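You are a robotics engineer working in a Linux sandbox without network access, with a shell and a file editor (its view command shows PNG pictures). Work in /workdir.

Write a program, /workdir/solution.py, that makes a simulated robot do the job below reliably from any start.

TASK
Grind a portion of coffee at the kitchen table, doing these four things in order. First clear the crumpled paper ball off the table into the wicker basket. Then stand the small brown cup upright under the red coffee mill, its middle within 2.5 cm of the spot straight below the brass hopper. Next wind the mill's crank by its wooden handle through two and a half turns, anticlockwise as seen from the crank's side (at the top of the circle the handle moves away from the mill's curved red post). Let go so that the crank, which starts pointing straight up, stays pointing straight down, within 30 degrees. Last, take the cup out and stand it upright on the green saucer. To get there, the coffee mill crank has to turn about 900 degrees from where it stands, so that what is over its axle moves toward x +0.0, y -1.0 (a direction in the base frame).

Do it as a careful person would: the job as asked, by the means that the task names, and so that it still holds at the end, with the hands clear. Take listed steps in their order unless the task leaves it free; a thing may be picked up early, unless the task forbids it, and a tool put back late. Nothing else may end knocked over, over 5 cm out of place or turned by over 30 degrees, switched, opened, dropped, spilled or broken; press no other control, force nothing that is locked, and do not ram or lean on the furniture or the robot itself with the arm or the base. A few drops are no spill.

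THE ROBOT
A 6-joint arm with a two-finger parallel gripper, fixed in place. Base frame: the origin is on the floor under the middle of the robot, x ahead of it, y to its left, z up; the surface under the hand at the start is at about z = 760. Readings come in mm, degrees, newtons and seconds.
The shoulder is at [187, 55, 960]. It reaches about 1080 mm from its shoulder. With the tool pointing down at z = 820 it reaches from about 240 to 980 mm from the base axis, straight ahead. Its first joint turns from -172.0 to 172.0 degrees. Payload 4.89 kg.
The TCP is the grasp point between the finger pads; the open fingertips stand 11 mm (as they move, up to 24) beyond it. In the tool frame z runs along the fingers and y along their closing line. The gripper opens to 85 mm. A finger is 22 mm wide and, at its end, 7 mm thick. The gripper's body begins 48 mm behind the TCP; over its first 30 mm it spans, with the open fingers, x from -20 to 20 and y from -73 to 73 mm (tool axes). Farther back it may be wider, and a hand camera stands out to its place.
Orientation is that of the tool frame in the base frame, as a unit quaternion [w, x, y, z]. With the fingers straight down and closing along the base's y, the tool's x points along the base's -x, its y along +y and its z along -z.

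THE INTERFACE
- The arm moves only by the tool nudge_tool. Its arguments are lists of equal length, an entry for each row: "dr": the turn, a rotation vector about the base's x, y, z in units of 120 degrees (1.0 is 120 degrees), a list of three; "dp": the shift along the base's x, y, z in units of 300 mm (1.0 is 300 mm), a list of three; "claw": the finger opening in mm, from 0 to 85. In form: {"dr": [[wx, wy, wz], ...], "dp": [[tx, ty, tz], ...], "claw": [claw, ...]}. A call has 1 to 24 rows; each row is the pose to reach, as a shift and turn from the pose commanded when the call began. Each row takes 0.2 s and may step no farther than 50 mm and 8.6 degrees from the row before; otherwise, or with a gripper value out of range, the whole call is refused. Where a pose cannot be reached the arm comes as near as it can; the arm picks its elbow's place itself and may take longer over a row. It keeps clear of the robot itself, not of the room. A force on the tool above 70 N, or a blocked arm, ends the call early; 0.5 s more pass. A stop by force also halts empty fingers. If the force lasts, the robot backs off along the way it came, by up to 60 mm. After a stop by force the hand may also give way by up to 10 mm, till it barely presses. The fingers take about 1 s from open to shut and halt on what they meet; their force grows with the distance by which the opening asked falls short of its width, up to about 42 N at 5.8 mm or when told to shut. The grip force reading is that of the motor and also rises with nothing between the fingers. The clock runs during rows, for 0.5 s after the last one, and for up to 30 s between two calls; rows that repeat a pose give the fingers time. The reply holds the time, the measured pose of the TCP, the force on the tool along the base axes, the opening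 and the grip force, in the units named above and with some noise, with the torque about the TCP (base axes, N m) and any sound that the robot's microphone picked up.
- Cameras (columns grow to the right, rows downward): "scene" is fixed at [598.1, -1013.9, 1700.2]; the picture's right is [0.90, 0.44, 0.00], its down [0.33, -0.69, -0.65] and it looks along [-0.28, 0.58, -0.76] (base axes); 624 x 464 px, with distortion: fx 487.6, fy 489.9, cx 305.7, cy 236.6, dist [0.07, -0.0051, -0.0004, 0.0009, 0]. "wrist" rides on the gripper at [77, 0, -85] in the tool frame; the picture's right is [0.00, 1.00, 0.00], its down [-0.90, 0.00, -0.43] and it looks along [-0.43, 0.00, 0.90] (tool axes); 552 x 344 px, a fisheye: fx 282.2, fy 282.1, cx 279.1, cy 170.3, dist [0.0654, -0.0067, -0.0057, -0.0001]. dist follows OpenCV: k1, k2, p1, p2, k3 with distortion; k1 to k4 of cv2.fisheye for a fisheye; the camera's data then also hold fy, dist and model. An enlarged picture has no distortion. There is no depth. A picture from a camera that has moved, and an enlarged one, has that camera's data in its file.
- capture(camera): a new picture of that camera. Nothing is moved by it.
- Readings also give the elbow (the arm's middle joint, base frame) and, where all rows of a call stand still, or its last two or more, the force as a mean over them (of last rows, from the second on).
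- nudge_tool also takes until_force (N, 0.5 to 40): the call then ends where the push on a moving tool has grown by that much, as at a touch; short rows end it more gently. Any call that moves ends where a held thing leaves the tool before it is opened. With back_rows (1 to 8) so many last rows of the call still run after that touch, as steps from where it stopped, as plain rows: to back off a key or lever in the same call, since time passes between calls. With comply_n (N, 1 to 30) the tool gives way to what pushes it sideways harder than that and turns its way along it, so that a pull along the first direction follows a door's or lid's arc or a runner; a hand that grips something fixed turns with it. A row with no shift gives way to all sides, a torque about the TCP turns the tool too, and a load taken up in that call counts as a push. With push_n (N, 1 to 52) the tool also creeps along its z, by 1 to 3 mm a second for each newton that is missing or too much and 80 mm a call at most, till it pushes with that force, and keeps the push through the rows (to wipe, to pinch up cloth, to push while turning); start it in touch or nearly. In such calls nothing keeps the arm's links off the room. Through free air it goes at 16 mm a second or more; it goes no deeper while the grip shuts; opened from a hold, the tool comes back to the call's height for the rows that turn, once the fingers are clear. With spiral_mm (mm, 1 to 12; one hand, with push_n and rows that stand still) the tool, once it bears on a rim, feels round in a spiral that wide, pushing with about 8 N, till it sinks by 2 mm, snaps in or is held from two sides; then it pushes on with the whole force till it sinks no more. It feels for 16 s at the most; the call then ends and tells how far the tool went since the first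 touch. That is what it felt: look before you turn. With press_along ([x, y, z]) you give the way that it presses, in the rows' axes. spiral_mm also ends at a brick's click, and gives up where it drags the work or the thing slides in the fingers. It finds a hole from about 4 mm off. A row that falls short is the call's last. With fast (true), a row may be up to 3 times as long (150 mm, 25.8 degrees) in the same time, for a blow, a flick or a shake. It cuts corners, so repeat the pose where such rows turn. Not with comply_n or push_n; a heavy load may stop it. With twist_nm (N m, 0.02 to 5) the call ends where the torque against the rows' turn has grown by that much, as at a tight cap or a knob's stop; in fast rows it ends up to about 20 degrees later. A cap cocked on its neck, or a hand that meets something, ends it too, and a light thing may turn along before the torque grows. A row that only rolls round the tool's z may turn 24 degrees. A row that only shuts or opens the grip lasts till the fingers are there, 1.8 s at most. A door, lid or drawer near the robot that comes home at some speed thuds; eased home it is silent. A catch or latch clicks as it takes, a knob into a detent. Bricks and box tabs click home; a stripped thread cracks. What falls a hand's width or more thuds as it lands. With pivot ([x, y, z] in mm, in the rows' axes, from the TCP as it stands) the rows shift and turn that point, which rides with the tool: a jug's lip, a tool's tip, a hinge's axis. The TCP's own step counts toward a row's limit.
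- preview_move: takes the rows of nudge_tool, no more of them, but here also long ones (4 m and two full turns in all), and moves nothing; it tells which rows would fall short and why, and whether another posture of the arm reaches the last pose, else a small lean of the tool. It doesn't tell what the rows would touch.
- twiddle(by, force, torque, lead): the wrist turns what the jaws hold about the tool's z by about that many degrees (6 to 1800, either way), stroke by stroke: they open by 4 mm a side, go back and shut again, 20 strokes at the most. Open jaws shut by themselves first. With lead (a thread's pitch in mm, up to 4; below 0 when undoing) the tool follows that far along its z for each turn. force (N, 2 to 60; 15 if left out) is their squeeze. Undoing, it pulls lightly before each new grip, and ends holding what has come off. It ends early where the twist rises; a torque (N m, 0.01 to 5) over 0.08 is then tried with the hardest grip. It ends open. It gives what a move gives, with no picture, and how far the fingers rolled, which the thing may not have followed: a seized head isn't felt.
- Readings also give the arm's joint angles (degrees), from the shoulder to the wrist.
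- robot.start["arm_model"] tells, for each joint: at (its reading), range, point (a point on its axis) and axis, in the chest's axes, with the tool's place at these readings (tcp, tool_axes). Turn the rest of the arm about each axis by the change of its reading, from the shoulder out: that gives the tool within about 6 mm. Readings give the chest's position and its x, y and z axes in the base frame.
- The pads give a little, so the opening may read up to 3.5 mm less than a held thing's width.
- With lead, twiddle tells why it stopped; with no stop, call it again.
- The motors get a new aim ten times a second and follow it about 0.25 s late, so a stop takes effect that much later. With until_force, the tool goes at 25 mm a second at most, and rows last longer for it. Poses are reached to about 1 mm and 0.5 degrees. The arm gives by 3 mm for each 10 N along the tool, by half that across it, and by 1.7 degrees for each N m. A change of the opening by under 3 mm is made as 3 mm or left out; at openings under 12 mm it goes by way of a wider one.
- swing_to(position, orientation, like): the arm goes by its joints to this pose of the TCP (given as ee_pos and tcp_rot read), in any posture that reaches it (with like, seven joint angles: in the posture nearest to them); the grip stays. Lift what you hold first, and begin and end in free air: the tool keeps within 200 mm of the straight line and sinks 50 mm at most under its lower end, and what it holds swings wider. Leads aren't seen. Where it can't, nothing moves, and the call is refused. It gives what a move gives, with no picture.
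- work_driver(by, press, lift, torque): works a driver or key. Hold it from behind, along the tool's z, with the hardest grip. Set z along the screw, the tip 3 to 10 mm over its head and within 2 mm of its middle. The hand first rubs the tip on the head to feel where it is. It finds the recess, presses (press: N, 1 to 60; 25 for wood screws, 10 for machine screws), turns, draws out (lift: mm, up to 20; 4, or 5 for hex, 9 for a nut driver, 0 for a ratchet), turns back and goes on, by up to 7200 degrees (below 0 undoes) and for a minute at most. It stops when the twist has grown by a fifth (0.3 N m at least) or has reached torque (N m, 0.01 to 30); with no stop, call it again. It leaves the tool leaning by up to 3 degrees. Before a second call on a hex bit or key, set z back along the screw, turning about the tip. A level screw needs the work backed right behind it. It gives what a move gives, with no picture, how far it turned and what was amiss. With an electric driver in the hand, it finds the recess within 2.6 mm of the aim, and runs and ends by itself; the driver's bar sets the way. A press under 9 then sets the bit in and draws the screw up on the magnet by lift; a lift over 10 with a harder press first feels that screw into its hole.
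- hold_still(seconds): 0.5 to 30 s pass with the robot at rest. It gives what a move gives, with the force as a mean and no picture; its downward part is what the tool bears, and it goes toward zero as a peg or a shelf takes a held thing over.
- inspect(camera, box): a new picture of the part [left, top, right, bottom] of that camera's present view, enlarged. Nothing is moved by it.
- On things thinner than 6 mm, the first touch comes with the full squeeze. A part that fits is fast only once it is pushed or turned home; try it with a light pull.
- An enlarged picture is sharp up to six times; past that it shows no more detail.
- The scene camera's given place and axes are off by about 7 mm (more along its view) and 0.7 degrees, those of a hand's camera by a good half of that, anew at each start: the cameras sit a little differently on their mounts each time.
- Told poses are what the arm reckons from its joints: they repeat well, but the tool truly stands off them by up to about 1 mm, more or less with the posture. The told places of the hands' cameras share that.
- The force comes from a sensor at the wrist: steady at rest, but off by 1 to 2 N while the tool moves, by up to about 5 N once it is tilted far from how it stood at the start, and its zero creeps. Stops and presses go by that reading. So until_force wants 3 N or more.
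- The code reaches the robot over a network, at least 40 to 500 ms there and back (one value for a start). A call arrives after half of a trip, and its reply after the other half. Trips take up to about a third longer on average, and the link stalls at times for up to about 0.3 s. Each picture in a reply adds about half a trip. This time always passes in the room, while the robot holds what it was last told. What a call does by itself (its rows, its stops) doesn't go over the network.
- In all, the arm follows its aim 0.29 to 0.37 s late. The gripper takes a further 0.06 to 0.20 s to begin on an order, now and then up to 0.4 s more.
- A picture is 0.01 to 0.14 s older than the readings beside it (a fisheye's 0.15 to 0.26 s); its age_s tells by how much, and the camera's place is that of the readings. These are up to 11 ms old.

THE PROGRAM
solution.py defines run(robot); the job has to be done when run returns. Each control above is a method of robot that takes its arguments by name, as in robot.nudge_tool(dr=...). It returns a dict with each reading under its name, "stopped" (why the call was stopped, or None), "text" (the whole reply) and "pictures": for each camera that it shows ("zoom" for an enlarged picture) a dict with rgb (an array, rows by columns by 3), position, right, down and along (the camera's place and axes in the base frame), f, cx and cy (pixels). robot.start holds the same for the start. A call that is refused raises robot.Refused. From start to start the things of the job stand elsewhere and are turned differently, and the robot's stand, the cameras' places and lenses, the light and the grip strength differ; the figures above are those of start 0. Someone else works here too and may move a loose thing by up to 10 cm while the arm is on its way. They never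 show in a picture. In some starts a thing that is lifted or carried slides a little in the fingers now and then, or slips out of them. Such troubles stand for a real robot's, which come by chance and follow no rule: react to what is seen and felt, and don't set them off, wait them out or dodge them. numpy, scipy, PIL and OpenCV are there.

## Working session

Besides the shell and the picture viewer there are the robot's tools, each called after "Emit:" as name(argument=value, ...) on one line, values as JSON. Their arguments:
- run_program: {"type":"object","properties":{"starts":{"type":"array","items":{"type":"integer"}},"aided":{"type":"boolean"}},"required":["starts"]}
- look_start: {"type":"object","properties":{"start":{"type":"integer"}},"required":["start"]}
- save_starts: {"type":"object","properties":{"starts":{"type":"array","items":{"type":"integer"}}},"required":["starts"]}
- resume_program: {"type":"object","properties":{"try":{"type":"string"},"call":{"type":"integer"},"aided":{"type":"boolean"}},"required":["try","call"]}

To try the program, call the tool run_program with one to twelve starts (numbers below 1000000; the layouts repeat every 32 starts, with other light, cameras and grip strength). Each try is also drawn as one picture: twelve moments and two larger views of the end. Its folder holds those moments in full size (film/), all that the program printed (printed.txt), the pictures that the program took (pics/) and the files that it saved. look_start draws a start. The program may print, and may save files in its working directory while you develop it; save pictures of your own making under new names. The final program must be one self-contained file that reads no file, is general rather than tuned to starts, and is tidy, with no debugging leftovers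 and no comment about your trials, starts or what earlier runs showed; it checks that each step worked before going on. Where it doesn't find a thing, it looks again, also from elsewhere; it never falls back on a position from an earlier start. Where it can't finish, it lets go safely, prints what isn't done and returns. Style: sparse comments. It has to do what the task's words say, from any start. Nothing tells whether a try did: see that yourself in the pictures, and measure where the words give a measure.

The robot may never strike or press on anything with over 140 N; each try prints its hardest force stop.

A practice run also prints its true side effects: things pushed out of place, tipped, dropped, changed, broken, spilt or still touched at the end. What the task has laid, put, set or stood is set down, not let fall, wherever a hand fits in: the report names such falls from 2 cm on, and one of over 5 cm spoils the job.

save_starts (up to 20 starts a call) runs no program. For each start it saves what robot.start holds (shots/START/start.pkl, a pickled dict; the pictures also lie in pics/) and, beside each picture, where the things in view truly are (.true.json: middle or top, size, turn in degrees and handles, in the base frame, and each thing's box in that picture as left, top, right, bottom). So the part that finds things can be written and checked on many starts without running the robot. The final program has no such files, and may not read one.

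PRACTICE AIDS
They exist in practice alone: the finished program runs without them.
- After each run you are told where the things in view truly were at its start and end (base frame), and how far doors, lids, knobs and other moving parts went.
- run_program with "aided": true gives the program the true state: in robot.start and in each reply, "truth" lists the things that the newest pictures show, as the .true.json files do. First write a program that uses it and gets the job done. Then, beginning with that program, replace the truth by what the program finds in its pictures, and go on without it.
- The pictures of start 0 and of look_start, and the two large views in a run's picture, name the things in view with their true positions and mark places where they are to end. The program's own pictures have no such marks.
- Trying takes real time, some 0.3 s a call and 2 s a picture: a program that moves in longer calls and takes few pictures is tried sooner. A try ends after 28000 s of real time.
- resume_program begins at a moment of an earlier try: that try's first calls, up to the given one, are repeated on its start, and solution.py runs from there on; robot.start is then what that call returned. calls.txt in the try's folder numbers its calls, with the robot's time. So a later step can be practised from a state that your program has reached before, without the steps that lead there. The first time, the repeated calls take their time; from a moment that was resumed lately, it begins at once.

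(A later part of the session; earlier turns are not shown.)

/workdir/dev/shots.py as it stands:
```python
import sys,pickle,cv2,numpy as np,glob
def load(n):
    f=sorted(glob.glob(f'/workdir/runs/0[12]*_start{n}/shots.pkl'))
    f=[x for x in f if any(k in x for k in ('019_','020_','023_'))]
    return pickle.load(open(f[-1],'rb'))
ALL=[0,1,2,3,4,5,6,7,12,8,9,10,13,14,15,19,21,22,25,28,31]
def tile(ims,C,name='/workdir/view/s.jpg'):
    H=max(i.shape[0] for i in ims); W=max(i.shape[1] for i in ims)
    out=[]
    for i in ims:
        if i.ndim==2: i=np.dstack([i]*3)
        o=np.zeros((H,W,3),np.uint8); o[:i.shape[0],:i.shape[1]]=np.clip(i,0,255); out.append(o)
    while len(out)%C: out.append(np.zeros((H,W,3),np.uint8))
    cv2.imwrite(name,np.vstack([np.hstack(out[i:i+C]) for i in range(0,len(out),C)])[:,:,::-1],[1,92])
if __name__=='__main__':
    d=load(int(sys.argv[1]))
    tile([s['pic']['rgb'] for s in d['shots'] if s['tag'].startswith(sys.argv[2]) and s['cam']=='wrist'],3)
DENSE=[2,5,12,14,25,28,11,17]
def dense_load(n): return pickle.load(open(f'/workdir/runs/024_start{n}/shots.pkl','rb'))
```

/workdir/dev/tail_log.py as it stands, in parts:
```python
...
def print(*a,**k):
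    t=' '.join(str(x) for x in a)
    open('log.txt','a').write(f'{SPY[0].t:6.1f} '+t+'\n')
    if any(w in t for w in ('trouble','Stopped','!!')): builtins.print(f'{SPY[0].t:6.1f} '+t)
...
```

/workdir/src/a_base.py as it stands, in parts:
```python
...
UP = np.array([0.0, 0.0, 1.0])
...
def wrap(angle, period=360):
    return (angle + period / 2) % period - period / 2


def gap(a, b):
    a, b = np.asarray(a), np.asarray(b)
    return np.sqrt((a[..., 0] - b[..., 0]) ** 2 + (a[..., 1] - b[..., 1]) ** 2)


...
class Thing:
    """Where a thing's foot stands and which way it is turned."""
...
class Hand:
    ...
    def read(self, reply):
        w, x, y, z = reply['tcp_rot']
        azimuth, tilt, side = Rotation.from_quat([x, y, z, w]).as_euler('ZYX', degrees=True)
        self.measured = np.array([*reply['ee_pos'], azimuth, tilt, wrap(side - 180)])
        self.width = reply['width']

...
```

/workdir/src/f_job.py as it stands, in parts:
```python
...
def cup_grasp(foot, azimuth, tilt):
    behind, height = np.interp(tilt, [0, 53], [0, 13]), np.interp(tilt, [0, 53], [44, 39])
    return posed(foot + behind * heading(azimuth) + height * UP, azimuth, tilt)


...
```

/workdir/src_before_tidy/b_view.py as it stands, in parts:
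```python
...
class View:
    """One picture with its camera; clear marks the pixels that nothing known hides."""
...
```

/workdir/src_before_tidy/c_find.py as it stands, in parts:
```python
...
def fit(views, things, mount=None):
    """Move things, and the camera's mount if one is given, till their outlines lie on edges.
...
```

View /workdir/view/under.jpg

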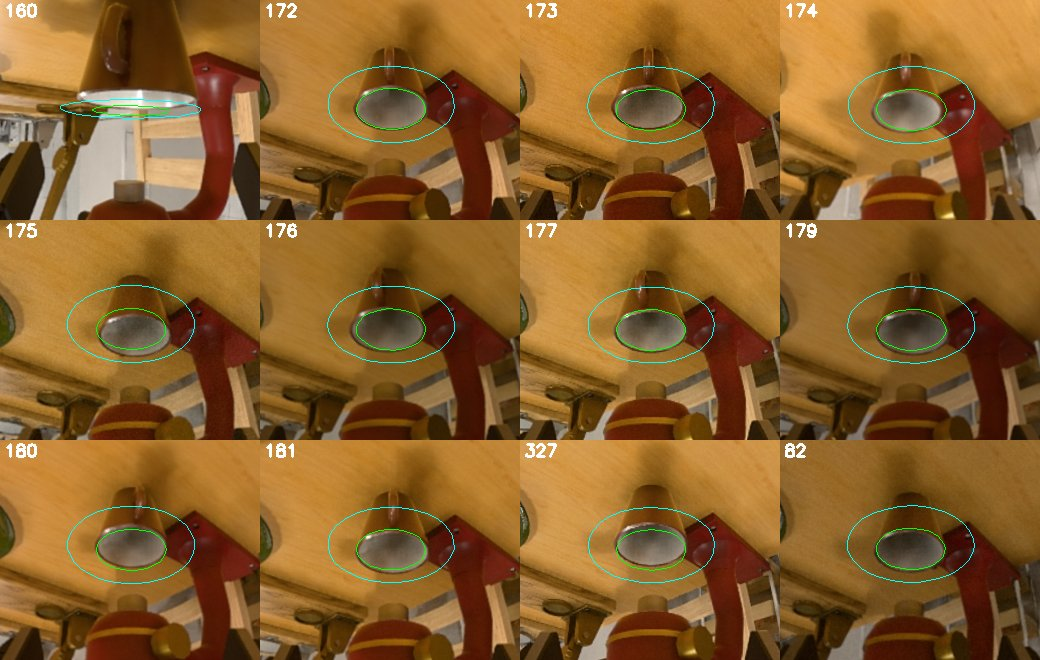

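Emit:
run_program(starts=[182,183,184,185,186,187,188,189,190,191,193,194])

```text
start 182: the program ran to its end; ended at 400 s after 216 calls; force stops 0; side effects: none; picture: runs/039_start182/film.png
truly, at the start (base frame, mm): paper ball middle [624.0, 247.0, 778.0], turned -10.0 degrees; wicker basket middle [363.0, 149.0, 812.0], turned 91.0 degrees; coffee cup middle [499.0, 322.0, 789.0], turned 161.0 degrees; spot under the coffee mill top [445.0, 470.0, 760.0], turned 90.0 degrees; coffee mill crank middle [445.0, 550.0, 963.0], turned to 0.0 degrees (shut 0.0, open 360.0); glass saucer middle [600.0, 600.0, 771.0], turned 90.0 degrees
truly, at the end (base frame, mm): paper ball middle [364.0, 95.0, 780.0], turned 1.0 degrees; wicker basket middle [363.0, 149.0, 812.0], turned 91.0 degrees; coffee cup middle [592.0, 605.0, 796.0], turned 149.0 degrees; spot under the coffee mill top [445.0, 470.0, 760.0], turned 90.0 degrees; coffee mill crank middle [444.0, 550.0, 867.0], turned to 900.8 degrees (shut 0.0, open 360.0); glass saucer middle [600.0, 600.0, 771.0], turned 90.0 degrees
truly, parts that move: coffee mill crank turns from 0 (shut) to 360 (open) degrees: 0 at the start, 0 to 900.8 on the way, 900.8 at the end; nutcracker lever turns from 0 (shut) to 76 (open) degrees: 0 at the start, 0 to 0 on the way, 0 at the end; pastry press lever turns from 0 (shut) to 76 (open) degrees: 0 at the start, 0 to 0 on the way, 0 at the end
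All four steps are done.

start 183: the program ran to its end; ended at 399 s after 214 calls; force stops 0; side effects: none; picture: runs/039_start183/film.png
truly, at the start (base frame, mm): paper ball middle [576.0, 596.0, 778.0], turned -49.0 degrees; wicker basket middle [472.0, 274.0, 812.0], turned -143.0 degrees; coffee cup middle [388.0, 537.0, 789.0], turned -26.0 degrees; spot under the coffee mill top [265.0, 576.0, 760.0], turned 135.0 degrees; coffee mill crank middle [209.0, 633.0, 963.0], turned to 0.0 degrees (shut 0.0, open 360.0); glass saucer middle [283.0, 778.0, 771.0], turned 135.0 degrees; nutcracker lever middle [57.0, 735.0, 950.0], turned to 0.0 degrees (shut 0.0, open 76.0)
truly, at the end (base frame, mm): paper ball middle [464.0, 292.0, 784.0], turned -60.0 degrees; wicker basket middle [472.0, 274.0, 812.0], turned -143.0 degrees; coffee cup middle [288.0, 784.0, 796.0], turned 13.0 degrees; spot under the coffee mill top [265.0, 576.0, 760.0], turned 135.0 degrees; coffee mill crank middle [208.0, 632.0, 867.0], turned to 901.4 degrees (shut 0.0, open 360.0); glass saucer middle [283.0, 778.0, 771.0], turned 135.0 degrees; nutcracker lever middle [57.0, 735.0, 950.0], turned to 0.0 degrees (shut 0.0, open 76.0)
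truly, parts that move: coffee mill crank turns from 0 (shut) to 360 (open) degrees: 0 at the start, 0 to 901.4 on the way, 901.4 at the end; nutcracker lever turns from 0 (shut) to 76 (open) degrees: 0 at the start, 0 to 0 on the way, 0 at the end; pastry press lever turns from 0 (shut) to 76 (open) degrees: 0 at the start, 0 to 0 on the way, 0 at the end
All four steps are done.

start 184: the program ran to its end; ended at 442 s after 224 calls; force stops 0; side effects: none; picture: runs/039_start184/film.png
truly, at the start (base frame, mm): paper ball middle [912.0, -34.0, 778.0], turned 17.0 degrees; wicker basket middle [610.0, -148.0, 812.0], turned 90.0 degrees; coffee cup middle [662.0, 89.0, 789.0], turned 103.0 degrees; spot under the coffee mill top [595.0, 220.0, 760.0], turned 90.0 degrees; coffee mill crank middle [595.0, 300.0, 963.0], turned to 0.0 degrees (shut 0.0, open 360.0); glass saucer middle [750.0, 350.0, 771.0], turned 90.0 degrees; nutcracker lever middle [560.0, 480.0, 950.0], turned to 0.0 degrees (shut 0.0, open 76.0); pastry press lever middle [536.0, 720.0, 943.0], turned to 0.0 degrees (shut 0.0, open 76.0)
truly, at the end (base frame, mm): paper ball middle [617.0, -133.0, 784.0], turned 1.0 degrees; wicker basket middle [610.0, -148.0, 812.0], turned 90.0 degrees; coffee cup middle [759.0, 351.0, 796.0], turned 1.0 degrees; spot under the coffee mill top [595.0, 220.0, 760.0], turned 90.0 degrees; coffee mill crank middle [592.0, 300.0, 867.0], turned to 902.9 degrees (shut 0.0, open 360.0); glass saucer middle [750.0, 350.0, 771.0], turned 90.0 degrees; nutcracker lever middle [560.0, 480.0, 950.0], turned to 0.0 degrees (shut 0.0, open 76.0); pastry press lever middle [536.0, 720.0, 943.0], turned to 0.0 degrees (shut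 0.0, open 76.0)
truly, parts that move: coffee mill crank turns from 0 (shut) to 360 (open) degrees: 0 at the start, 0 to 902.9 on the way, 902.9 at the end; nutcracker lever turns from 0 (shut) to 76 (open) degrees: 0 at the start, 0 to 0 on the way, 0 at the end; pastry press lever turns from 0 (shut) to 76 (open) degrees: 0 at the start, 0 to 0 on the way, 0 at the end
All four steps are done.

start 185: the program ran to its end; ended at 528 s after 238 calls; force stops 0; side effects: none; picture: runs/039_start185/film.png
truly, at the start (base frame, mm): paper ball middle [782.0, 40.0, 778.0], turned -178.0 degrees; wicker basket middle [477.0, -15.0, 812.0], turned -17.0 degrees; coffee cup middle [447.0, 178.0, 789.0], turned -17.0 degrees; spot under the coffee mill top [545.0, 270.0, 760.0], turned 90.0 degrees; coffee mill crank middle [545.0, 350.0, 963.0], turned to 0.0 degrees (shut 0.0, open 360.0); glass saucer middle [700.0, 400.0, 771.0], turned 90.0 degrees
truly, at the end (base frame, mm): paper ball middle [490.0, -53.0, 784.0], turned 87.0 degrees; wicker basket middle [477.0, -15.0, 812.0], turned -17.0 degrees; coffee cup middle [705.0, 395.0, 796.0], turned -51.0 degrees; spot under the coffee mill top [545.0, 270.0, 760.0], turned 90.0 degrees; coffee mill crank middle [543.0, 350.0, 867.0], turned to 902.3 degrees (shut 0.0, open 360.0); glass saucer middle [700.0, 400.0, 771.0], turned 90.0 degrees
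truly, parts that move: coffee mill crank turns from 0 (shut) to 360 (open) degrees: 0 at the start, 0 to 902.3 on the way, 902.3 at the end; nutcracker lever turns from 0 (shut) to 76 (open) degrees: 0 at the start, 0 to 0 on the way, 0 at the end; pastry press lever turns from 0 (shut) to 76 (open) degrees: 0 at the start, 0 to 0 on the way, 0 at the end
All four steps are done.

start 186: the program ran to its end; ended at 454 s after 231 calls; force stops 0; side effects: none; picture: runs/039_start186/film.png
truly, at the start (base frame, mm): paper ball middle [793.0, 221.0, 778.0], turned 28.0 degrees; wicker basket middle [381.0, 68.0, 812.0], turned 65.0 degrees; coffee cup middle [330.0, 329.0, 789.0], turned 149.0 degrees; spot under the coffee mill top [445.0, 470.0, 760.0], turned 90.0 degrees; coffee mill crank middle [445.0, 550.0, 963.0], turned to 0.0 degrees (shut 0.0, open 360.0); glass saucer middle [600.0, 600.0, 771.0], turned 90.0 degrees; nutcracker lever middle [410.0, 730.0, 950.0], turned to 0.0 degrees (shut 0.0, open 76.0)
truly, at the end (base frame, mm): paper ball middle [413.0, 33.0, 784.0], turned 3.0 degrees; wicker basket middle [381.0, 68.0, 812.0], turned 65.0 degrees; coffee cup middle [594.0, 608.0, 796.0], turned 131.0 degrees; spot under the coffee mill top [445.0, 470.0, 760.0], turned 90.0 degrees; coffee mill crank middle [444.0, 550.0, 867.0], turned to 900.7 degrees (shut 0.0, open 360.0); glass saucer middle [600.0, 600.0, 771.0], turned 90.0 degrees; nutcracker lever middle [410.0, 730.0, 950.0], turned to 0.0 degrees (shut 0.0, open 76.0)
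truly, parts that move: coffee mill crank turns from 0 (shut) to 360 (open) degrees: 0 at the start, 0 to 900.7 on the way, 900.7 at the end; nutcracker lever turns from 0 (shut) to 76 (open) degrees: 0 at the start, 0 to 0 on the way, 0 at the end; pastry press lever turns from 0 (shut) to 76 (open) degrees: 0 at the start, 0 to 0 on the way, 0 at the end
All four steps are done.

start 187: the program ran to its end; ended at 1268 s after 720 calls; force stops 0; side effects: cruet saucer was pushed out of place; nut dish was pushed out of place; picture: runs/039_start187/film.png
truly, at the start (base frame, mm): paper ball middle [886.0, -12.0, 778.0], turned -78.0 degrees; wicker basket middle [499.0, -199.0, 812.0], turned 94.0 degrees; coffee cup middle [512.0, 17.0, 789.0], turned 138.0 degrees; spot under the coffee mill top [595.0, 220.0, 760.0], turned 90.0 degrees; coffee mill crank middle [595.0, 300.0, 963.0], turned to 0.0 degrees (shut 0.0, open 360.0); glass saucer middle [750.0, 350.0, 771.0], turned 90.0 degrees; nutcracker lever middle [560.0, 480.0, 950.0], turned to 0.0 degrees (shut 0.0, open 76.0)
truly, at the end (base frame, mm): paper ball middle [490.0, -158.0, 784.0], turned -106.0 degrees; wicker basket middle [499.0, -199.0, 812.0], turned 94.0 degrees; coffee cup middle [625.0, 121.0, 789.0], turned 118.0 degrees; spot under the coffee mill top [595.0, 220.0, 760.0], turned 90.0 degrees; coffee mill crank middle [593.0, 300.0, 867.0], turned to 902.1 degrees (shut 0.0, open 360.0); glass saucer middle [859.0, 502.0, 771.0], turned 69.0 degrees; nutcracker lever middle [561.0, 481.0, 950.0], turned to 0.4 degrees (shut 0.0, open 76.0)
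truly, parts that move: coffee mill crank turns from 0 (shut) to 360 (open) degrees: 0 at the start, -0.3 to 902.1 on the way, 902.1 at the end; nutcracker lever turns from 0 (shut) to 76 (open) degrees: 0 at the start, 0 to 0.4 on the way, 0.4 at the end; pastry press lever turns from 0 (shut) to 76 (open) degrees: 0 at the start, 0 to 0 on the way, 0 at the end
Stopped (no way to carry the cup). Not done: stand the cup on the saucer

start 188: the program ran to its end; ended at 418 s after 221 calls; force stops 0; side effects: none; picture: runs/039_start188/film.png
truly, at the start (base frame, mm): paper ball middle [824.0, -30.0, 778.0], turned 36.0 degrees; wicker basket middle [526.0, -187.0, 812.0], turned -73.0 degrees; coffee cup middle [467.0, 20.0, 789.0], turned 26.0 degrees; spot under the coffee mill top [595.0, 220.0, 760.0], turned 90.0 degrees; coffee mill crank middle [595.0, 300.0, 963.0], turned to 0.0 degrees (shut 0.0, open 360.0); glass saucer middle [750.0, 350.0, 771.0], turned 90.0 degrees
truly, at the end (base frame, mm): paper ball middle [524.0, -188.0, 784.0], turned 30.0 degrees; wicker basket middle [526.0, -187.0, 812.0], turned -73.0 degrees; coffee cup middle [749.0, 360.0, 796.0], turned 98.0 degrees; spot under the coffee mill top [595.0, 220.0, 760.0], turned 90.0 degrees; coffee mill crank middle [593.0, 300.0, 867.0], turned to 901.7 degrees (shut 0.0, open 360.0); glass saucer middle [750.0, 350.0, 771.0], turned 90.0 degrees
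truly, parts that move: coffee mill crank turns from 0 (shut) to 360 (open) degrees: 0 at the start, -0.1 to 901.7 on the way, 901.7 at the end; nutcracker lever turns from 0 (shut) to 76 (open) degrees: 0 at the start, 0 to 0 on the way, 0 at the end; pastry press lever turns from 0 (shut) to 76 (open) degrees: 0 at the start, 0 to 0 on the way, 0 at the end
All four steps are done.

start 189: the program ran to its end; ended at 441 s after 211 calls; force stops 0; side effects: none; picture: runs/039_start189/film.png
truly, at the start (base frame, mm): paper ball middle [597.0, 597.0, 778.0], turned -38.0 degrees; wicker basket middle [532.0, 260.0, 812.0], turned -125.0 degrees; coffee cup middle [395.0, 563.0, 789.0], turned 162.0 degrees; spot under the coffee mill top [265.0, 576.0, 760.0], turned 135.0 degrees; coffee mill crank middle [209.0, 633.0, 963.0], turned to 0.0 degrees (shut 0.0, open 360.0); glass saucer middle [283.0, 778.0, 771.0], turned 135.0 degrees; kitchen roll middle [735.0, 156.0, 880.0], turned 135.0 degrees
truly, at the end (base frame, mm): paper ball middle [538.0, 265.0, 784.0], turned -59.0 degrees; wicker basket middle [532.0, 260.0, 812.0], turned -125.0 degrees; coffee cup middle [274.0, 774.0, 796.0], turned -155.0 degrees; spot under the coffee mill top [265.0, 576.0, 760.0], turned 135.0 degrees; coffee mill crank middle [207.0, 631.0, 867.0], turned to 903.1 degrees (shut 0.0, open 360.0); glass saucer middle [283.0, 778.0, 771.0], turned 135.0 degrees; kitchen roll middle [735.0, 156.0, 880.0], turned 135.0 degrees
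truly, parts that move: coffee mill crank turns from 0 (shut) to 360 (open) degrees: 0 at the start, -0.1 to 903.1 on the way, 903.1 at the end; nutcracker lever turns from 0 (shut) to 76 (open) degrees: 0 at the start, 0 to 0 on the way, 0 at the end; pastry press lever turns from 0 (shut) to 76 (open) degrees: 0 at the start, 0 to 0 on the way, 0 at the end
All four steps are done.

start 190: the program ran to its end; ended at 498 s after 227 calls; force stops 0; side effects: none; picture: runs/039_start190/film.png
truly, at the start (base frame, mm): paper ball middle [805.0, -39.0, 778.0], turned 42.0 degrees; wicker basket middle [524.0, -144.0, 812.0], turned 64.0 degrees; coffee cup middle [481.0, 142.0, 789.0], turned -162.0 degrees; spot under the coffee mill top [595.0, 220.0, 760.0], turned 90.0 degrees; coffee mill crank middle [595.0, 300.0, 963.0], turned to 0.0 degrees (shut 0.0, open 360.0); glass saucer middle [750.0, 350.0, 771.0], turned 90.0 degrees; nutcracker lever middle [560.0, 480.0, 950.0], turned to 0.0 degrees (shut 0.0, open 76.0)
truly, at the end (base frame, mm): paper ball middle [528.0, -102.0, 784.0], turned 5.0 degrees; wicker basket middle [524.0, -144.0, 812.0], turned 64.0 degrees; coffee cup middle [747.0, 359.0, 796.0], turned 108.0 degrees; spot under the coffee mill top [595.0, 220.0, 760.0], turned 90.0 degrees; coffee mill crank middle [594.0, 300.0, 867.0], turned to 901.5 degrees (shut 0.0, open 360.0); glass saucer middle [750.0, 350.0, 771.0], turned 90.0 degrees; nutcracker lever middle [560.0, 480.0, 950.0], turned to 0.0 degrees (shut 0.0, open 76.0)
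truly, parts that move: coffee mill crank turns from 0 (shut) to 360 (open) degrees: 0 at the start, 0 to 901.5 on the way, 901.5 at the end; nutcracker lever turns from 0 (shut) to 76 (open) degrees: 0 at the start, 0 to 0 on the way, 0 at the end; pastry press lever turns from 0 (shut) to 76 (open) degrees: 0 at the start, 0 to 0 on the way, 0 at the end
All four steps are done.

start 191: the program ran to its end; ended at 439 s after 209 calls; force stops 0; side effects: none; picture: runs/039_start191/film.png
truly, at the start (base frame, mm): paper ball middle [829.0, -9.0, 778.0], turned -138.0 degrees; wicker basket middle [545.0, -100.0, 812.0], turned -91.0 degrees; coffee cup middle [675.0, 205.0, 789.0], turned 70.0 degrees; spot under the coffee mill top [595.0, 220.0, 760.0], turned 90.0 degrees; coffee mill crank middle [595.0, 300.0, 963.0], turned to 0.0 degrees (shut 0.0, open 360.0); glass saucer middle [750.0, 350.0, 771.0], turned 90.0 degrees; nutcracker lever middle [560.0, 480.0, 950.0], turned to 0.0 degrees (shut 0.0, open 76.0)
truly, at the end (base frame, mm): paper ball middle [541.0, -96.0, 784.0], turned -138.0 degrees; wicker basket middle [545.0, -100.0, 812.0], turned -91.0 degrees; coffee cup middle [747.0, 359.0, 796.0], turned 113.0 degrees; spot under the coffee mill top [595.0, 220.0, 760.0], turned 90.0 degrees; coffee mill crank middle [594.0, 300.0, 867.0], turned to 901.6 degrees (shut 0.0, open 360.0); glass saucer middle [750.0, 350.0, 771.0], turned 90.0 degrees; nutcracker lever middle [560.0, 480.0, 950.0], turned to 0.0 degrees (shut 0.0, open 76.0)
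truly, parts that move: coffee mill crank turns from 0 (shut) to 360 (open) degrees: 0 at the start, 0 to 901.6 on the way, 901.6 at the end; nutcracker lever turns from 0 (shut) to 76 (open) degrees: 0 at the start, 0 to 0 on the way, 0 at the end; pastry press lever turns from 0 (shut) to 76 (open) degrees: 0 at the start, 0 to 0 on the way, 0 at the end
All four steps are done.

start 193: the program ran to its end; ended at 627 s after 328 calls; force stops 0; side effects: cruet saucer was pushed out of place; picture: runs/039_start193/film.png
truly, at the start (base frame, mm): paper ball middle [511.0, 595.0, 778.0], turned 44.0 degrees; wicker basket middle [455.0, 299.0, 812.0], turned 138.0 degrees; coffee cup middle [211.0, 465.0, 789.0], turned -53.0 degrees; spot under the coffee mill top [230.0, 612.0, 760.0], turned 135.0 degrees; coffee mill crank middle [173.0, 668.0, 963.0], turned to 0.0 degrees (shut 0.0, open 360.0); glass saucer middle [247.0, 813.0, 771.0], turned 135.0 degrees; nutcracker lever middle [21.0, 771.0, 950.0], turned to 0.0 degrees (shut 0.0, open 76.0)
truly, at the end (base frame, mm): paper ball middle [479.0, 267.0, 784.0], turned 36.0 degrees; wicker basket middle [455.0, 299.0, 812.0], turned 138.0 degrees; coffee cup middle [235.0, 903.0, 796.0], turned -30.0 degrees; spot under the coffee mill top [230.0, 612.0, 760.0], turned 135.0 degrees; coffee mill crank middle [172.0, 666.0, 867.0], turned to 902.5 degrees (shut 0.0, open 360.0); glass saucer middle [229.0, 911.0, 771.0], turned 117.0 degrees; nutcracker lever middle [21.0, 772.0, 950.0], turned to 0.4 degrees (shut 0.0, open 76.0)
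truly, parts that move: coffee mill crank turns from 0 (shut) to 360 (open) degrees: 0 at the start, 0 to 902.5 on the way, 902.5 at the end; nutcracker lever turns from 0 (shut) to 76 (open) degrees: 0 at the start, 0 to 0.4 on the way, 0.4 at the end; pastry press lever turns from 0 (shut) to 76 (open) degrees: 0 at the start, 0 to 0 on the way, 0 at the end
All four steps are done.

start 194: the program ran to its end; ended at 461 s after 210 calls; force stops 0; side effects: none; picture: runs/039_start194/film.png
truly, at the start (base frame, mm): paper ball middle [758.0, 130.0, 778.0], turned -178.0 degrees; wicker basket middle [474.0, -6.0, 812.0], turned 145.0 degrees; coffee cup middle [445.0, 253.0, 789.0], turned 139.0 degrees; spot under the coffee mill top [545.0, 370.0, 760.0], turned 90.0 degrees; coffee mill crank middle [545.0, 450.0, 963.0], turned to 0.0 degrees (shut 0.0, open 360.0); glass saucer middle [700.0, 500.0, 771.0], turned 90.0 degrees; nutcracker lever middle [510.0, 630.0, 950.0], turned to 0.0 degrees (shut 0.0, open 76.0)
truly, at the end (base frame, mm): paper ball middle [442.0, -2.0, 784.0], turned -157.0 degrees; wicker basket middle [474.0, -6.0, 812.0], turned 145.0 degrees; coffee cup middle [693.0, 506.0, 796.0], turned 139.0 degrees; spot under the coffee mill top [545.0, 370.0, 760.0], turned 90.0 degrees; coffee mill crank middle [543.0, 450.0, 867.0], turned to 902.1 degrees (shut 0.0, open 360.0); glass saucer middle [700.0, 500.0, 771.0], turned 90.0 degrees; nutcracker lever middle [510.0, 630.0, 950.0], turned to 0.0 degrees (shut 0.0, open 76.0)
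truly, parts that move: coffee mill crank turns from 0 (shut) to 360 (open) degrees: 0 at the start, 0 to 902.1 on the way, 902.1 at the end; nutcracker lever turns from 0 (shut) to 76 (open) degrees: 0 at the start, 0 to 0 on the way, 0 at the end; pastry press lever turns from 0 (shut) to 76 (open) degrees: 0 at the start, 0 to 0 on the way, 0 at the end
All four steps are done.
```

View /workdir/runs/039_start193/film.png

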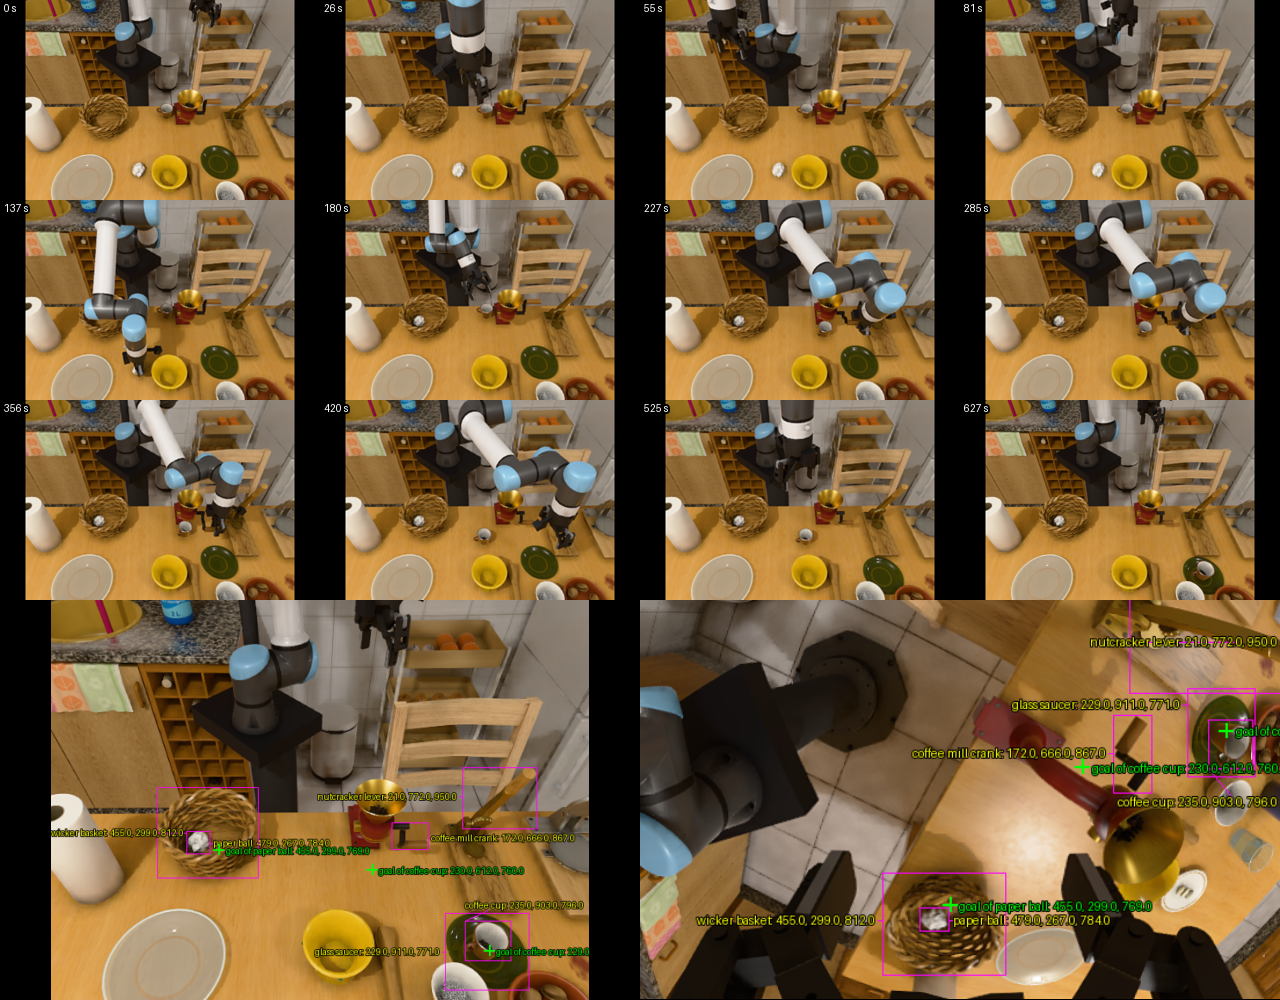

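View /workdir/runs/039_start187/film.png

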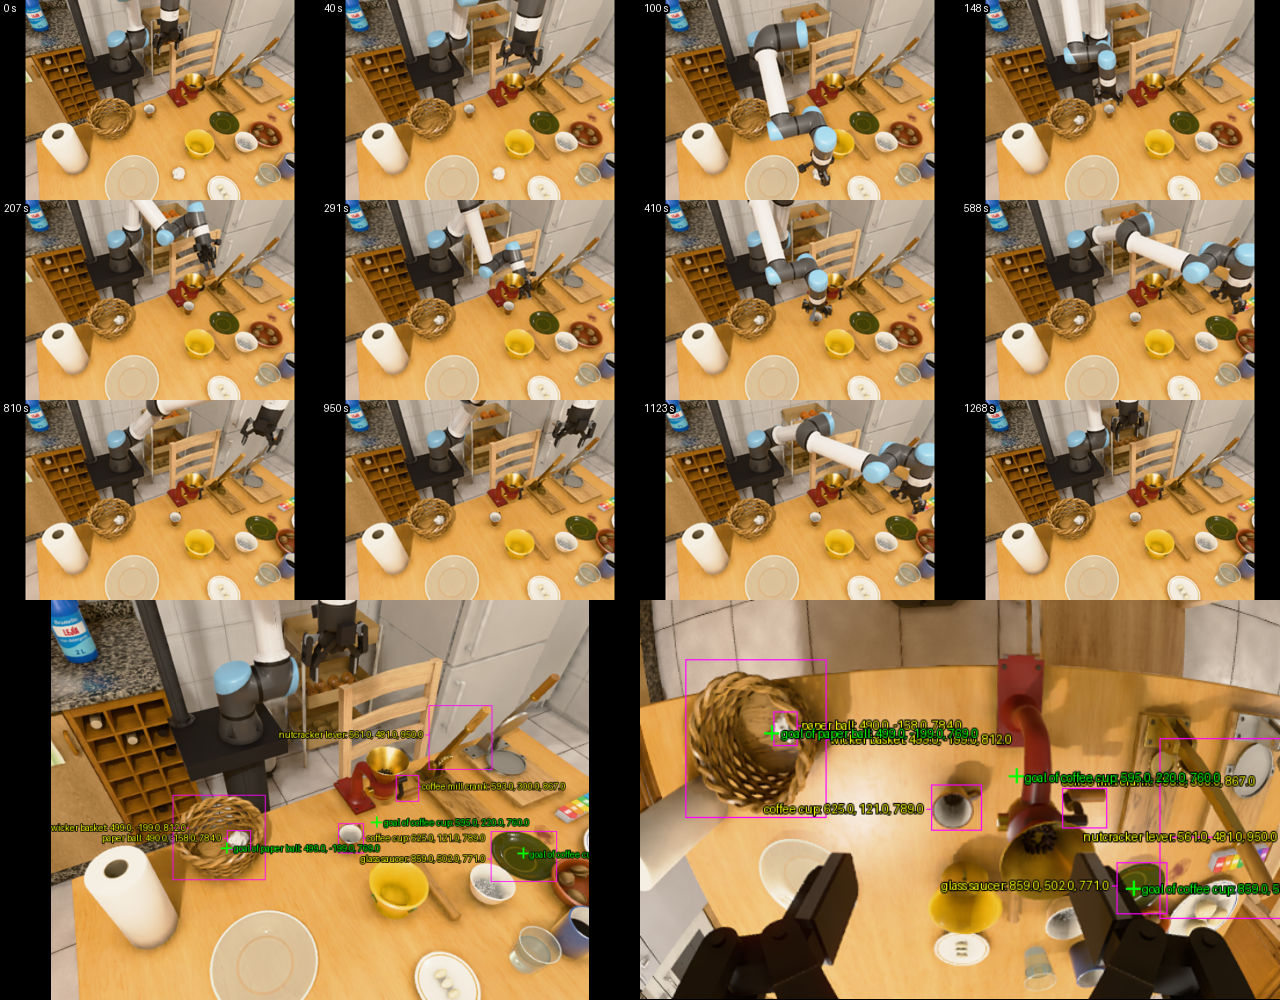

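```bash
cd /workdir; for s in 193 187; do echo == $s; grep -n "capture" runs/039_start$s/calls.txt | awk -F: '{printf "%s | ",$2}' | sed 's/ s capture//g' | cut -c1-1500; echo; grep -v "nudge_tool$\|capture$\|hold_still$" runs/039_start$s/calls.txt | head; done
```

```text
== 193
4 6.3 | 7 9.7 | 10 13.2 | 13 16.6 | 16 20.0 | 19 23.4 | 22 27.5 | 25 30.9 | 28 34.4 | 31 38.0 | 34 41.9 | 37 45.3 | 40 49.4 | 43 52.8 | 46 56.2 | 49 59.7 | 52 63.1 | 55 66.5 | 58 75.7 | 61 79.1 | 64 82.5 | 67 86.0 | 70 89.9 | 73 93.3 | 76 123.5 | 79 128.3 | 82 131.2 | 89 148.5 | 97 165.3 | 100 168.7 | 103 173.4 | 107 183.3 | 119 206.8 | 191 376.0 | 194 381.4 | 197 385.5 | 200 391.4 | 203 400.3 | 214 421.6 | 217 426.3 | 220 432.6 | 227 448.5 | 235 466.5 | 238 471.8 | 241 477.1 | 247 492.3 | 250 495.7 | 253 499.5 | 256 503.0 | 259 506.4 | 262 509.9 | 265 514.4 | 268 517.8 | 271 521.5 | 274 525.0 | 277 528.5 | 280 531.9 | 283 536.4 | 286 539.8 | 289 543.3 | 292 546.9 | 295 550.4 | 298 554.0 | 301 575.6 | 304 582.1 | 307 588.5 | 315 605.6 | 321 614.0 | 324 619.9 | 327 622.8 | 

== 187
4 6.1 | 7 9.6 | 10 13.3 | 13 16.6 | 16 19.9 | 19 23.6 | 22 27.4 | 25 30.7 | 28 34.0 | 31 37.3 | 34 41.0 | 37 44.2 | 40 48.5 | 43 51.8 | 46 55.0 | 49 58.4 | 52 62.1 | 55 65.6 | 58 88.8 | 61 93.9 | 64 96.6 | 72 115.9 | 80 132.2 | 83 135.5 | 86 138.8 | 89 148.8 | 100 167.1 | 104 175.8 | 115 196.0 | 179 351.8 | 182 356.8 | 185 360.7 | 188 366.4 | 191 377.9 | 202 400.0 | 205 404.6 | 208 411.1 | 215 427.1 | 218 430.8 | 227 450.6 | 230 454.5 | 233 460.0 | 239 474.4 | 242 477.8 | 245 481.1 | 248 484.4 | 251 487.7 | 254 491.0 | 257 495.0 | 260 498.5 | 263 501.9 | 266 505.2 | 269 508.7 | 272 511.9 | 275 515.9 | 278 519.1 | 281 522.4 | 284 525.7 | 287 528.9 | 290 532.2 | 293 544.8 | 296 548.3 | 299 551.5 | 302 554.8 | 305 558.1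 | 308 561.4 | 311 589.5 | 314 595.0 | 320 610.9 | 323 614.5 | 326 617.8 | 329 621.0 | 332 624.3 | 335 627.8 | 338 631.6 | 341 634.9 | 344 638.2 | 347 641.5 | 350 644.8 | 353 648.0 | 356 651.9 | 359 655.2 | 362 658.5 | 365 661.9 | 368 665.2 | 371 668.5 | 374 677.9 | 377 681.4 | 380 684.9 | 383 688.4 | 386 691.6 | 389 695.4 | 392 721.4 | 395 727.0 | 401 741.7 | 404 745.0 | 407 748.6 | 410 751.9 | 413 755.2 | 416 758.5 | 419 762.4 | 422 765.9 | 425 769.1 | 428 772.4 | 431 775.7 | 434 779.0 | 437 782.9 | 440 786.2 | 443 789.9 | 446 793.2 | 449 796.7 | 452 800.0 | 455 810.9 | 458 814.1 | 461 817.4 | 464 820.9 | 467 824.1 | 470 827.4 | 473 856.7 | 476 862.2 | 482 878.1 | 485 881.5 | 488 884.8 | 491 888.5 | 494 891.7 | 497 895.0 | 500 899.0 | 503 902.4 | 506 905.7 | 509
```

```bash
cd /workdir; python3 - <<'E'
import json,glob,os,numpy as np,cv2
from PIL import Image
for s,ks in ((193,(214,220,227,235)),(187,(202,208,215,218))):
    fs=sorted(glob.glob(f'runs/039_start{s}/pics/*_wrist.json')); names=[os.path.basename(f)[:3] for f in fs]
    print(s,[ (n,np.round(json.load(open(f))['position']).astype(int).tolist()) for n,f in zip(names,fs) if 195<int(n)<290][:14])
E
sed -n 218,240p runs/039_start193/calls.txt | tr '\n' '|'; echo; sed -n 205,230p runs/039_start187/calls.txt | tr '\n' '|'
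```

```text
193 [('223', [100, 746, 1200]), ('226', [100, 632, 1200]), ('229', [196, 755, 1055]), ('232', [292, 420, 965]), ('236', [382, 605, 846]), ('248', [317, 782, 1055]), ('251', [398, 537, 1054]), ('254', [434, 545, 930]), ('262', [342, 802, 904]), ('270', [322, 797, 1056]), ('274', [247, 731, 1001]), ('277', [380, 511, 1055]), ('283', [265, 760, 1271]), ('286', [242, 681, 1271])]
187 [('212', [603, 405, 1200]), ('215', [518, 329, 1200]), ('218', [672, 349, 1056]), ('222', [493, 46, 965]), ('225', [692, 101, 846]), ('237', [773, 277, 1055]), ('240', [658, 46, 1054]), ('244', [710, 44, 930]), ('251', [818, 282, 904]), ('254', [870, 360, 904]), ('264', [841, 360, 1054]), ('267', [819, 375, 1033]), ('270', [624, 44, 1053]), ('277', [718, 291, 1270])]
218 431.3 s nudge_tool|219 432.5 s hold_still|220 432.6 s capture|221 436.2 s nudge_tool|222 437.8 s nudge_tool|223 439.5 s nudge_tool|224 441.8 s nudge_tool|225 447.2 s nudge_tool|226 448.3 s hold_still|227 448.5 s capture|228 454.4 s nudge_tool|229 455.5 s nudge_tool|230 456.9 s nudge_tool|231 460.3 s nudge_tool|232 461.3 s nudge_tool|233 465.2 s nudge_tool|234 466.3 s hold_still|235 466.5 s capture|236 470.5 s nudge_tool|237 471.6 s hold_still|238 471.8 s capture|239 475.8 s nudge_tool|240 476.9 s hold_still|
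205 404.6 s capture|206 409.9 s nudge_tool|207 411.0 s hold_still|208 411.1 s capture|209 414.7 s nudge_tool|210 416.2 s nudge_tool|211 417.9 s nudge_tool|212 420.2 s nudge_tool|213 425.9 s nudge_tool|214 427.0 s hold_still|215 427.1 s capture|216 429.6 s nudge_tool|217 430.7 s hold_still|218 430.8 s capture|219 437.4 s nudge_tool|220 439.0 s nudge_tool|221 440.0 s nudge_tool|222 441.4 s nudge_tool|223 444.7 s nudge_tool|224 445.7 s nudge_tool|225 449.4 s nudge_tool|226 450.5 s hold_still|227 450.6 s capture|228 453.3 s nudge_tool|229 454.4 s hold_still|230 454.5 s capture|
```

```bash
cd /workdir; python3 - <<'E'
import numpy as np,cv2
from PIL import Image
ims=[]
for s,ks in ((193,(248,262,270)),(187,(237,251,254))):
    ims.append(np.hstack([np.array(Image.open(f'runs/039_start{s}/pics/{k:03d}_wrist.png').convert('RGB')) for k in ks]))
Image.fromarray(np.vstack(ims)).save('view/s.jpg',quality=88)
E
```

```text
(no output)
```

View /workdir/view/s.jpg

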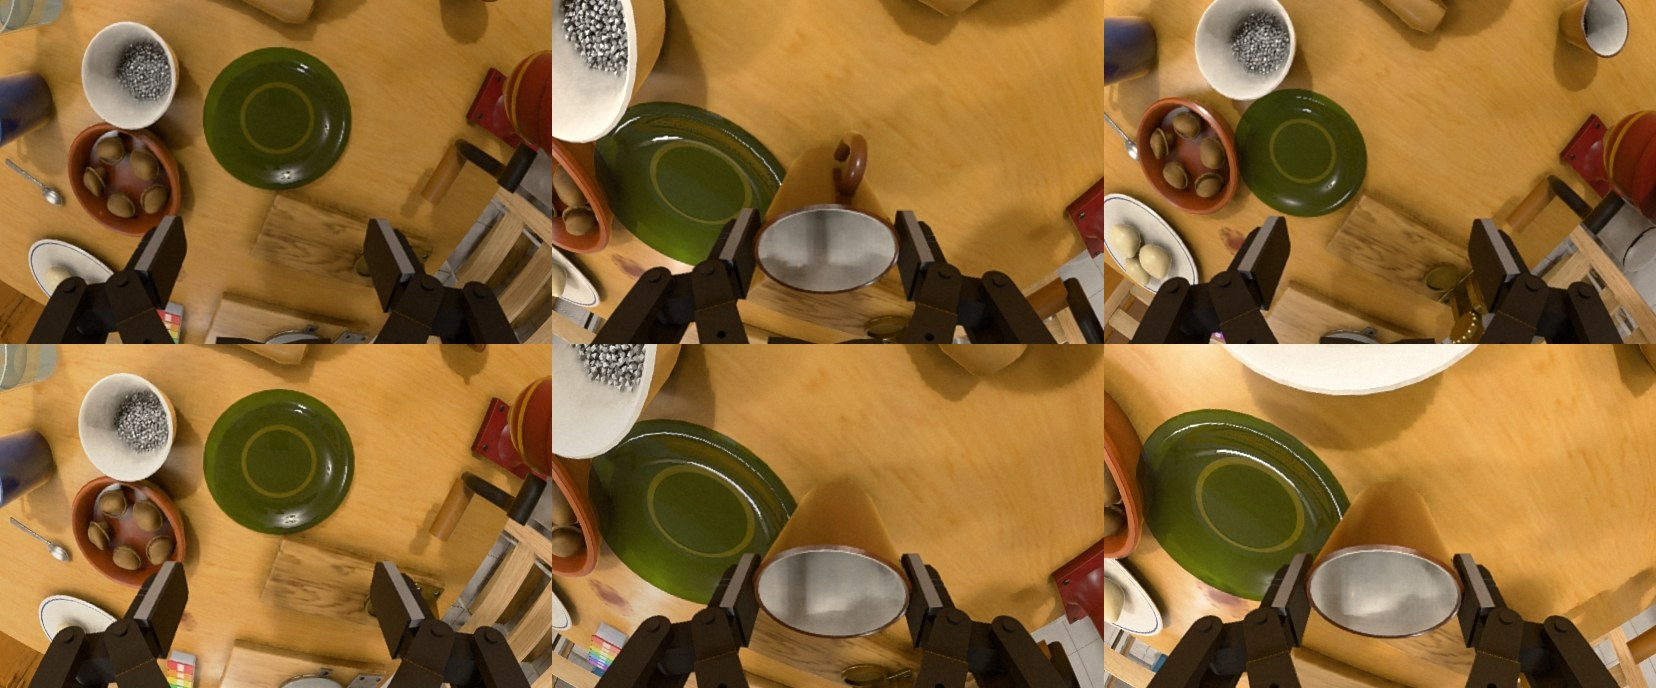

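```bash
cd /workdir; cat > dev/sag.py <<'E'
import sys; sys.path.insert(0,'/workdir/dev')
exec(open('/workdir/dev/env.py').read())
from PIL import Image
CAM=np.array([[0,1,0],[-0.9023,0,-0.431],[-0.431,0,0.9023]]).T
def tool_of(d):
    A=np.array([d[k] for k in ('right','down','along')]).T@CAM.T
    az,t,s=Rotation.from_matrix(A).as_euler('ZYX',degrees=True)
    return np.array([*(np.array(d['position'])-A@[77,0,-85]),az,t,wrap(s-180)])
if __name__=='__main__':
  for run_ in sorted(glob.glob('/workdir/runs/'+sys.argv[1])):
    out=[]
    for f in sorted(glob.glob(run_+'/pics/*_wrist.json')):
        d=json.load(open(f)); p=tool_of(d)
        if not (830<p[2]<845 and p[4]<30): continue
        d['rgb']=np.array(Image.open(f[:-4]+'png').convert('RGB')); v=View(d)
        foot=p[:3]-cup_grasp(np.zeros(3),p[3],p[4])[:3]; res=[]
        for dz in range(-6,34,2):
            c=Thing(foot-dz*UP); sh=fit([v],{'cup':c})[1]['cup']; res.append((sh,dz,gap(c.foot,foot)))
        b=max(res,key=lambda r:r[0]-0.02*r[2])
        out.append(f"{os.path.basename(f)[:3]} tilt {p[4]:.0f} z {foot[2]-760:.0f}: sag {b[1]} share {b[0]:.2f} xy {b[2]:.1f}")
    print(run_.split('/')[-1],' | '.join(out))
E
python3 dev/sag.py '03[589]_*'
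```

```text
035_start160 271 tilt 12 z 34: sag -2 share 0.87 xy 0.6
035_start161 096 tilt 12 z 42: sag -6 share 0.37 xy 3.5 | 262 tilt 12 z 34: sag 4 share 0.93 xy 4.9
035_start162 238 tilt 12 z 34: sag 0 share 0.85 xy 1.2
035_start163 250 tilt 12 z 34: sag -6 share 0.87 xy 2.1
035_start164 270 tilt 12 z 34: sag 0 share 0.83 xy 8.0
035_start165 255 tilt 12 z 34: sag 2 share 0.98 xy 3.4
035_start166 249 tilt 12 z 34: sag 2 share 0.95 xy 1.4
035_start167 236 tilt 12 z 34: sag -2 share 0.95 xy 1.8
035_start168 243 tilt 12 z 34: sag 2 share 0.93 xy 2.5
035_start169 252 tilt 12 z 34: sag -4 share 0.88 xy 9.2
035_start170 275 tilt 12 z 33: sag 2 share 0.85 xy 2.9
035_start171 235 tilt 12 z 34: sag 2 share 0.95 xy 1.9
038_start160 252 tilt 25 z 34: sag -4 share 0.98 xy 3.1
038_start172 285 tilt 12 z 34: sag -2 share 0.87 xy 2.0
038_start173 258 tilt 12 z 34: sag 2 share 0.97 xy 3.6
038_start174 081 tilt 12 z 42: sag -2 share 0.48 xy 1.9 | 250 tilt 12 z 34: sag 4 share 0.98 xy 3.7
038_start175 233 tilt 12 z 34: sag -2 share 0.95 xy 4.2
038_start176 226 tilt 12 z 34: sag -4 share 0.80 xy 2.2
038_start177 079 tilt 12 z 42: sag 10 share 0.28 xy 0.5 | 263 tilt 12 z 34: sag -2 share 0.95 xy 0.5
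038_start179 275 tilt 12 z 34: sag -4 share 0.92 xy 1.9
038_start180 249 tilt 12 z 34: sag 6 share 0.95 xy 1.3
038_start181 269 tilt 12 z 34: sag -2 share 0.97 xy 3.0
038_start327 237 tilt 12 z 33: sag 4 share 0.97 xy 1.4
038_start82 248 tilt 12 z 34: sag 4 share 0.90 xy 2.5
039_start182 242 tilt 12 z 34: sag -4 share 0.92 xy 5.7
039_start183 075 tilt 12 z 42: sag -2 share 0.17 xy 0.6 | 237 tilt 12 z 34: sag 0 share 0.77 xy 2.7
039_start184 250 tilt 12 z 34: sag 6 share 0.92 xy 3.2
039_start185 267 tilt 25 z 34: sag -2 share 0.97 xy 2.1
039_start186 257 tilt 12 z 34: sag 2 share 0.95 xy 5.3
039_start187 251 tilt 12 z 34: sag 16 share 0.82 xy 0.8 | 254 tilt 12 z 34: sag 16 share 0.82 xy 1.2
039_start188 247 tilt 12 z 33: sag 0 share 0.88 xy 4.8
039_start189 237 tilt 12 z 34: sag -4 share 0.93 xy 5.3
039_start190 255 tilt 12 z 33: sag -2 share 0.93 xy 10.0
039_start191 237 tilt 12 z 34: sag -6 share 0.88 xy 8.5
039_start193 262 tilt 12 z 34: sag 18 share 0.85 xy 4.0 | 355 tilt 25 z 34: sag 2 share 0.85 xy 4.6
039_start194 238 tilt 12 z 34: sag 2 share 0.92 xy 0.9
```

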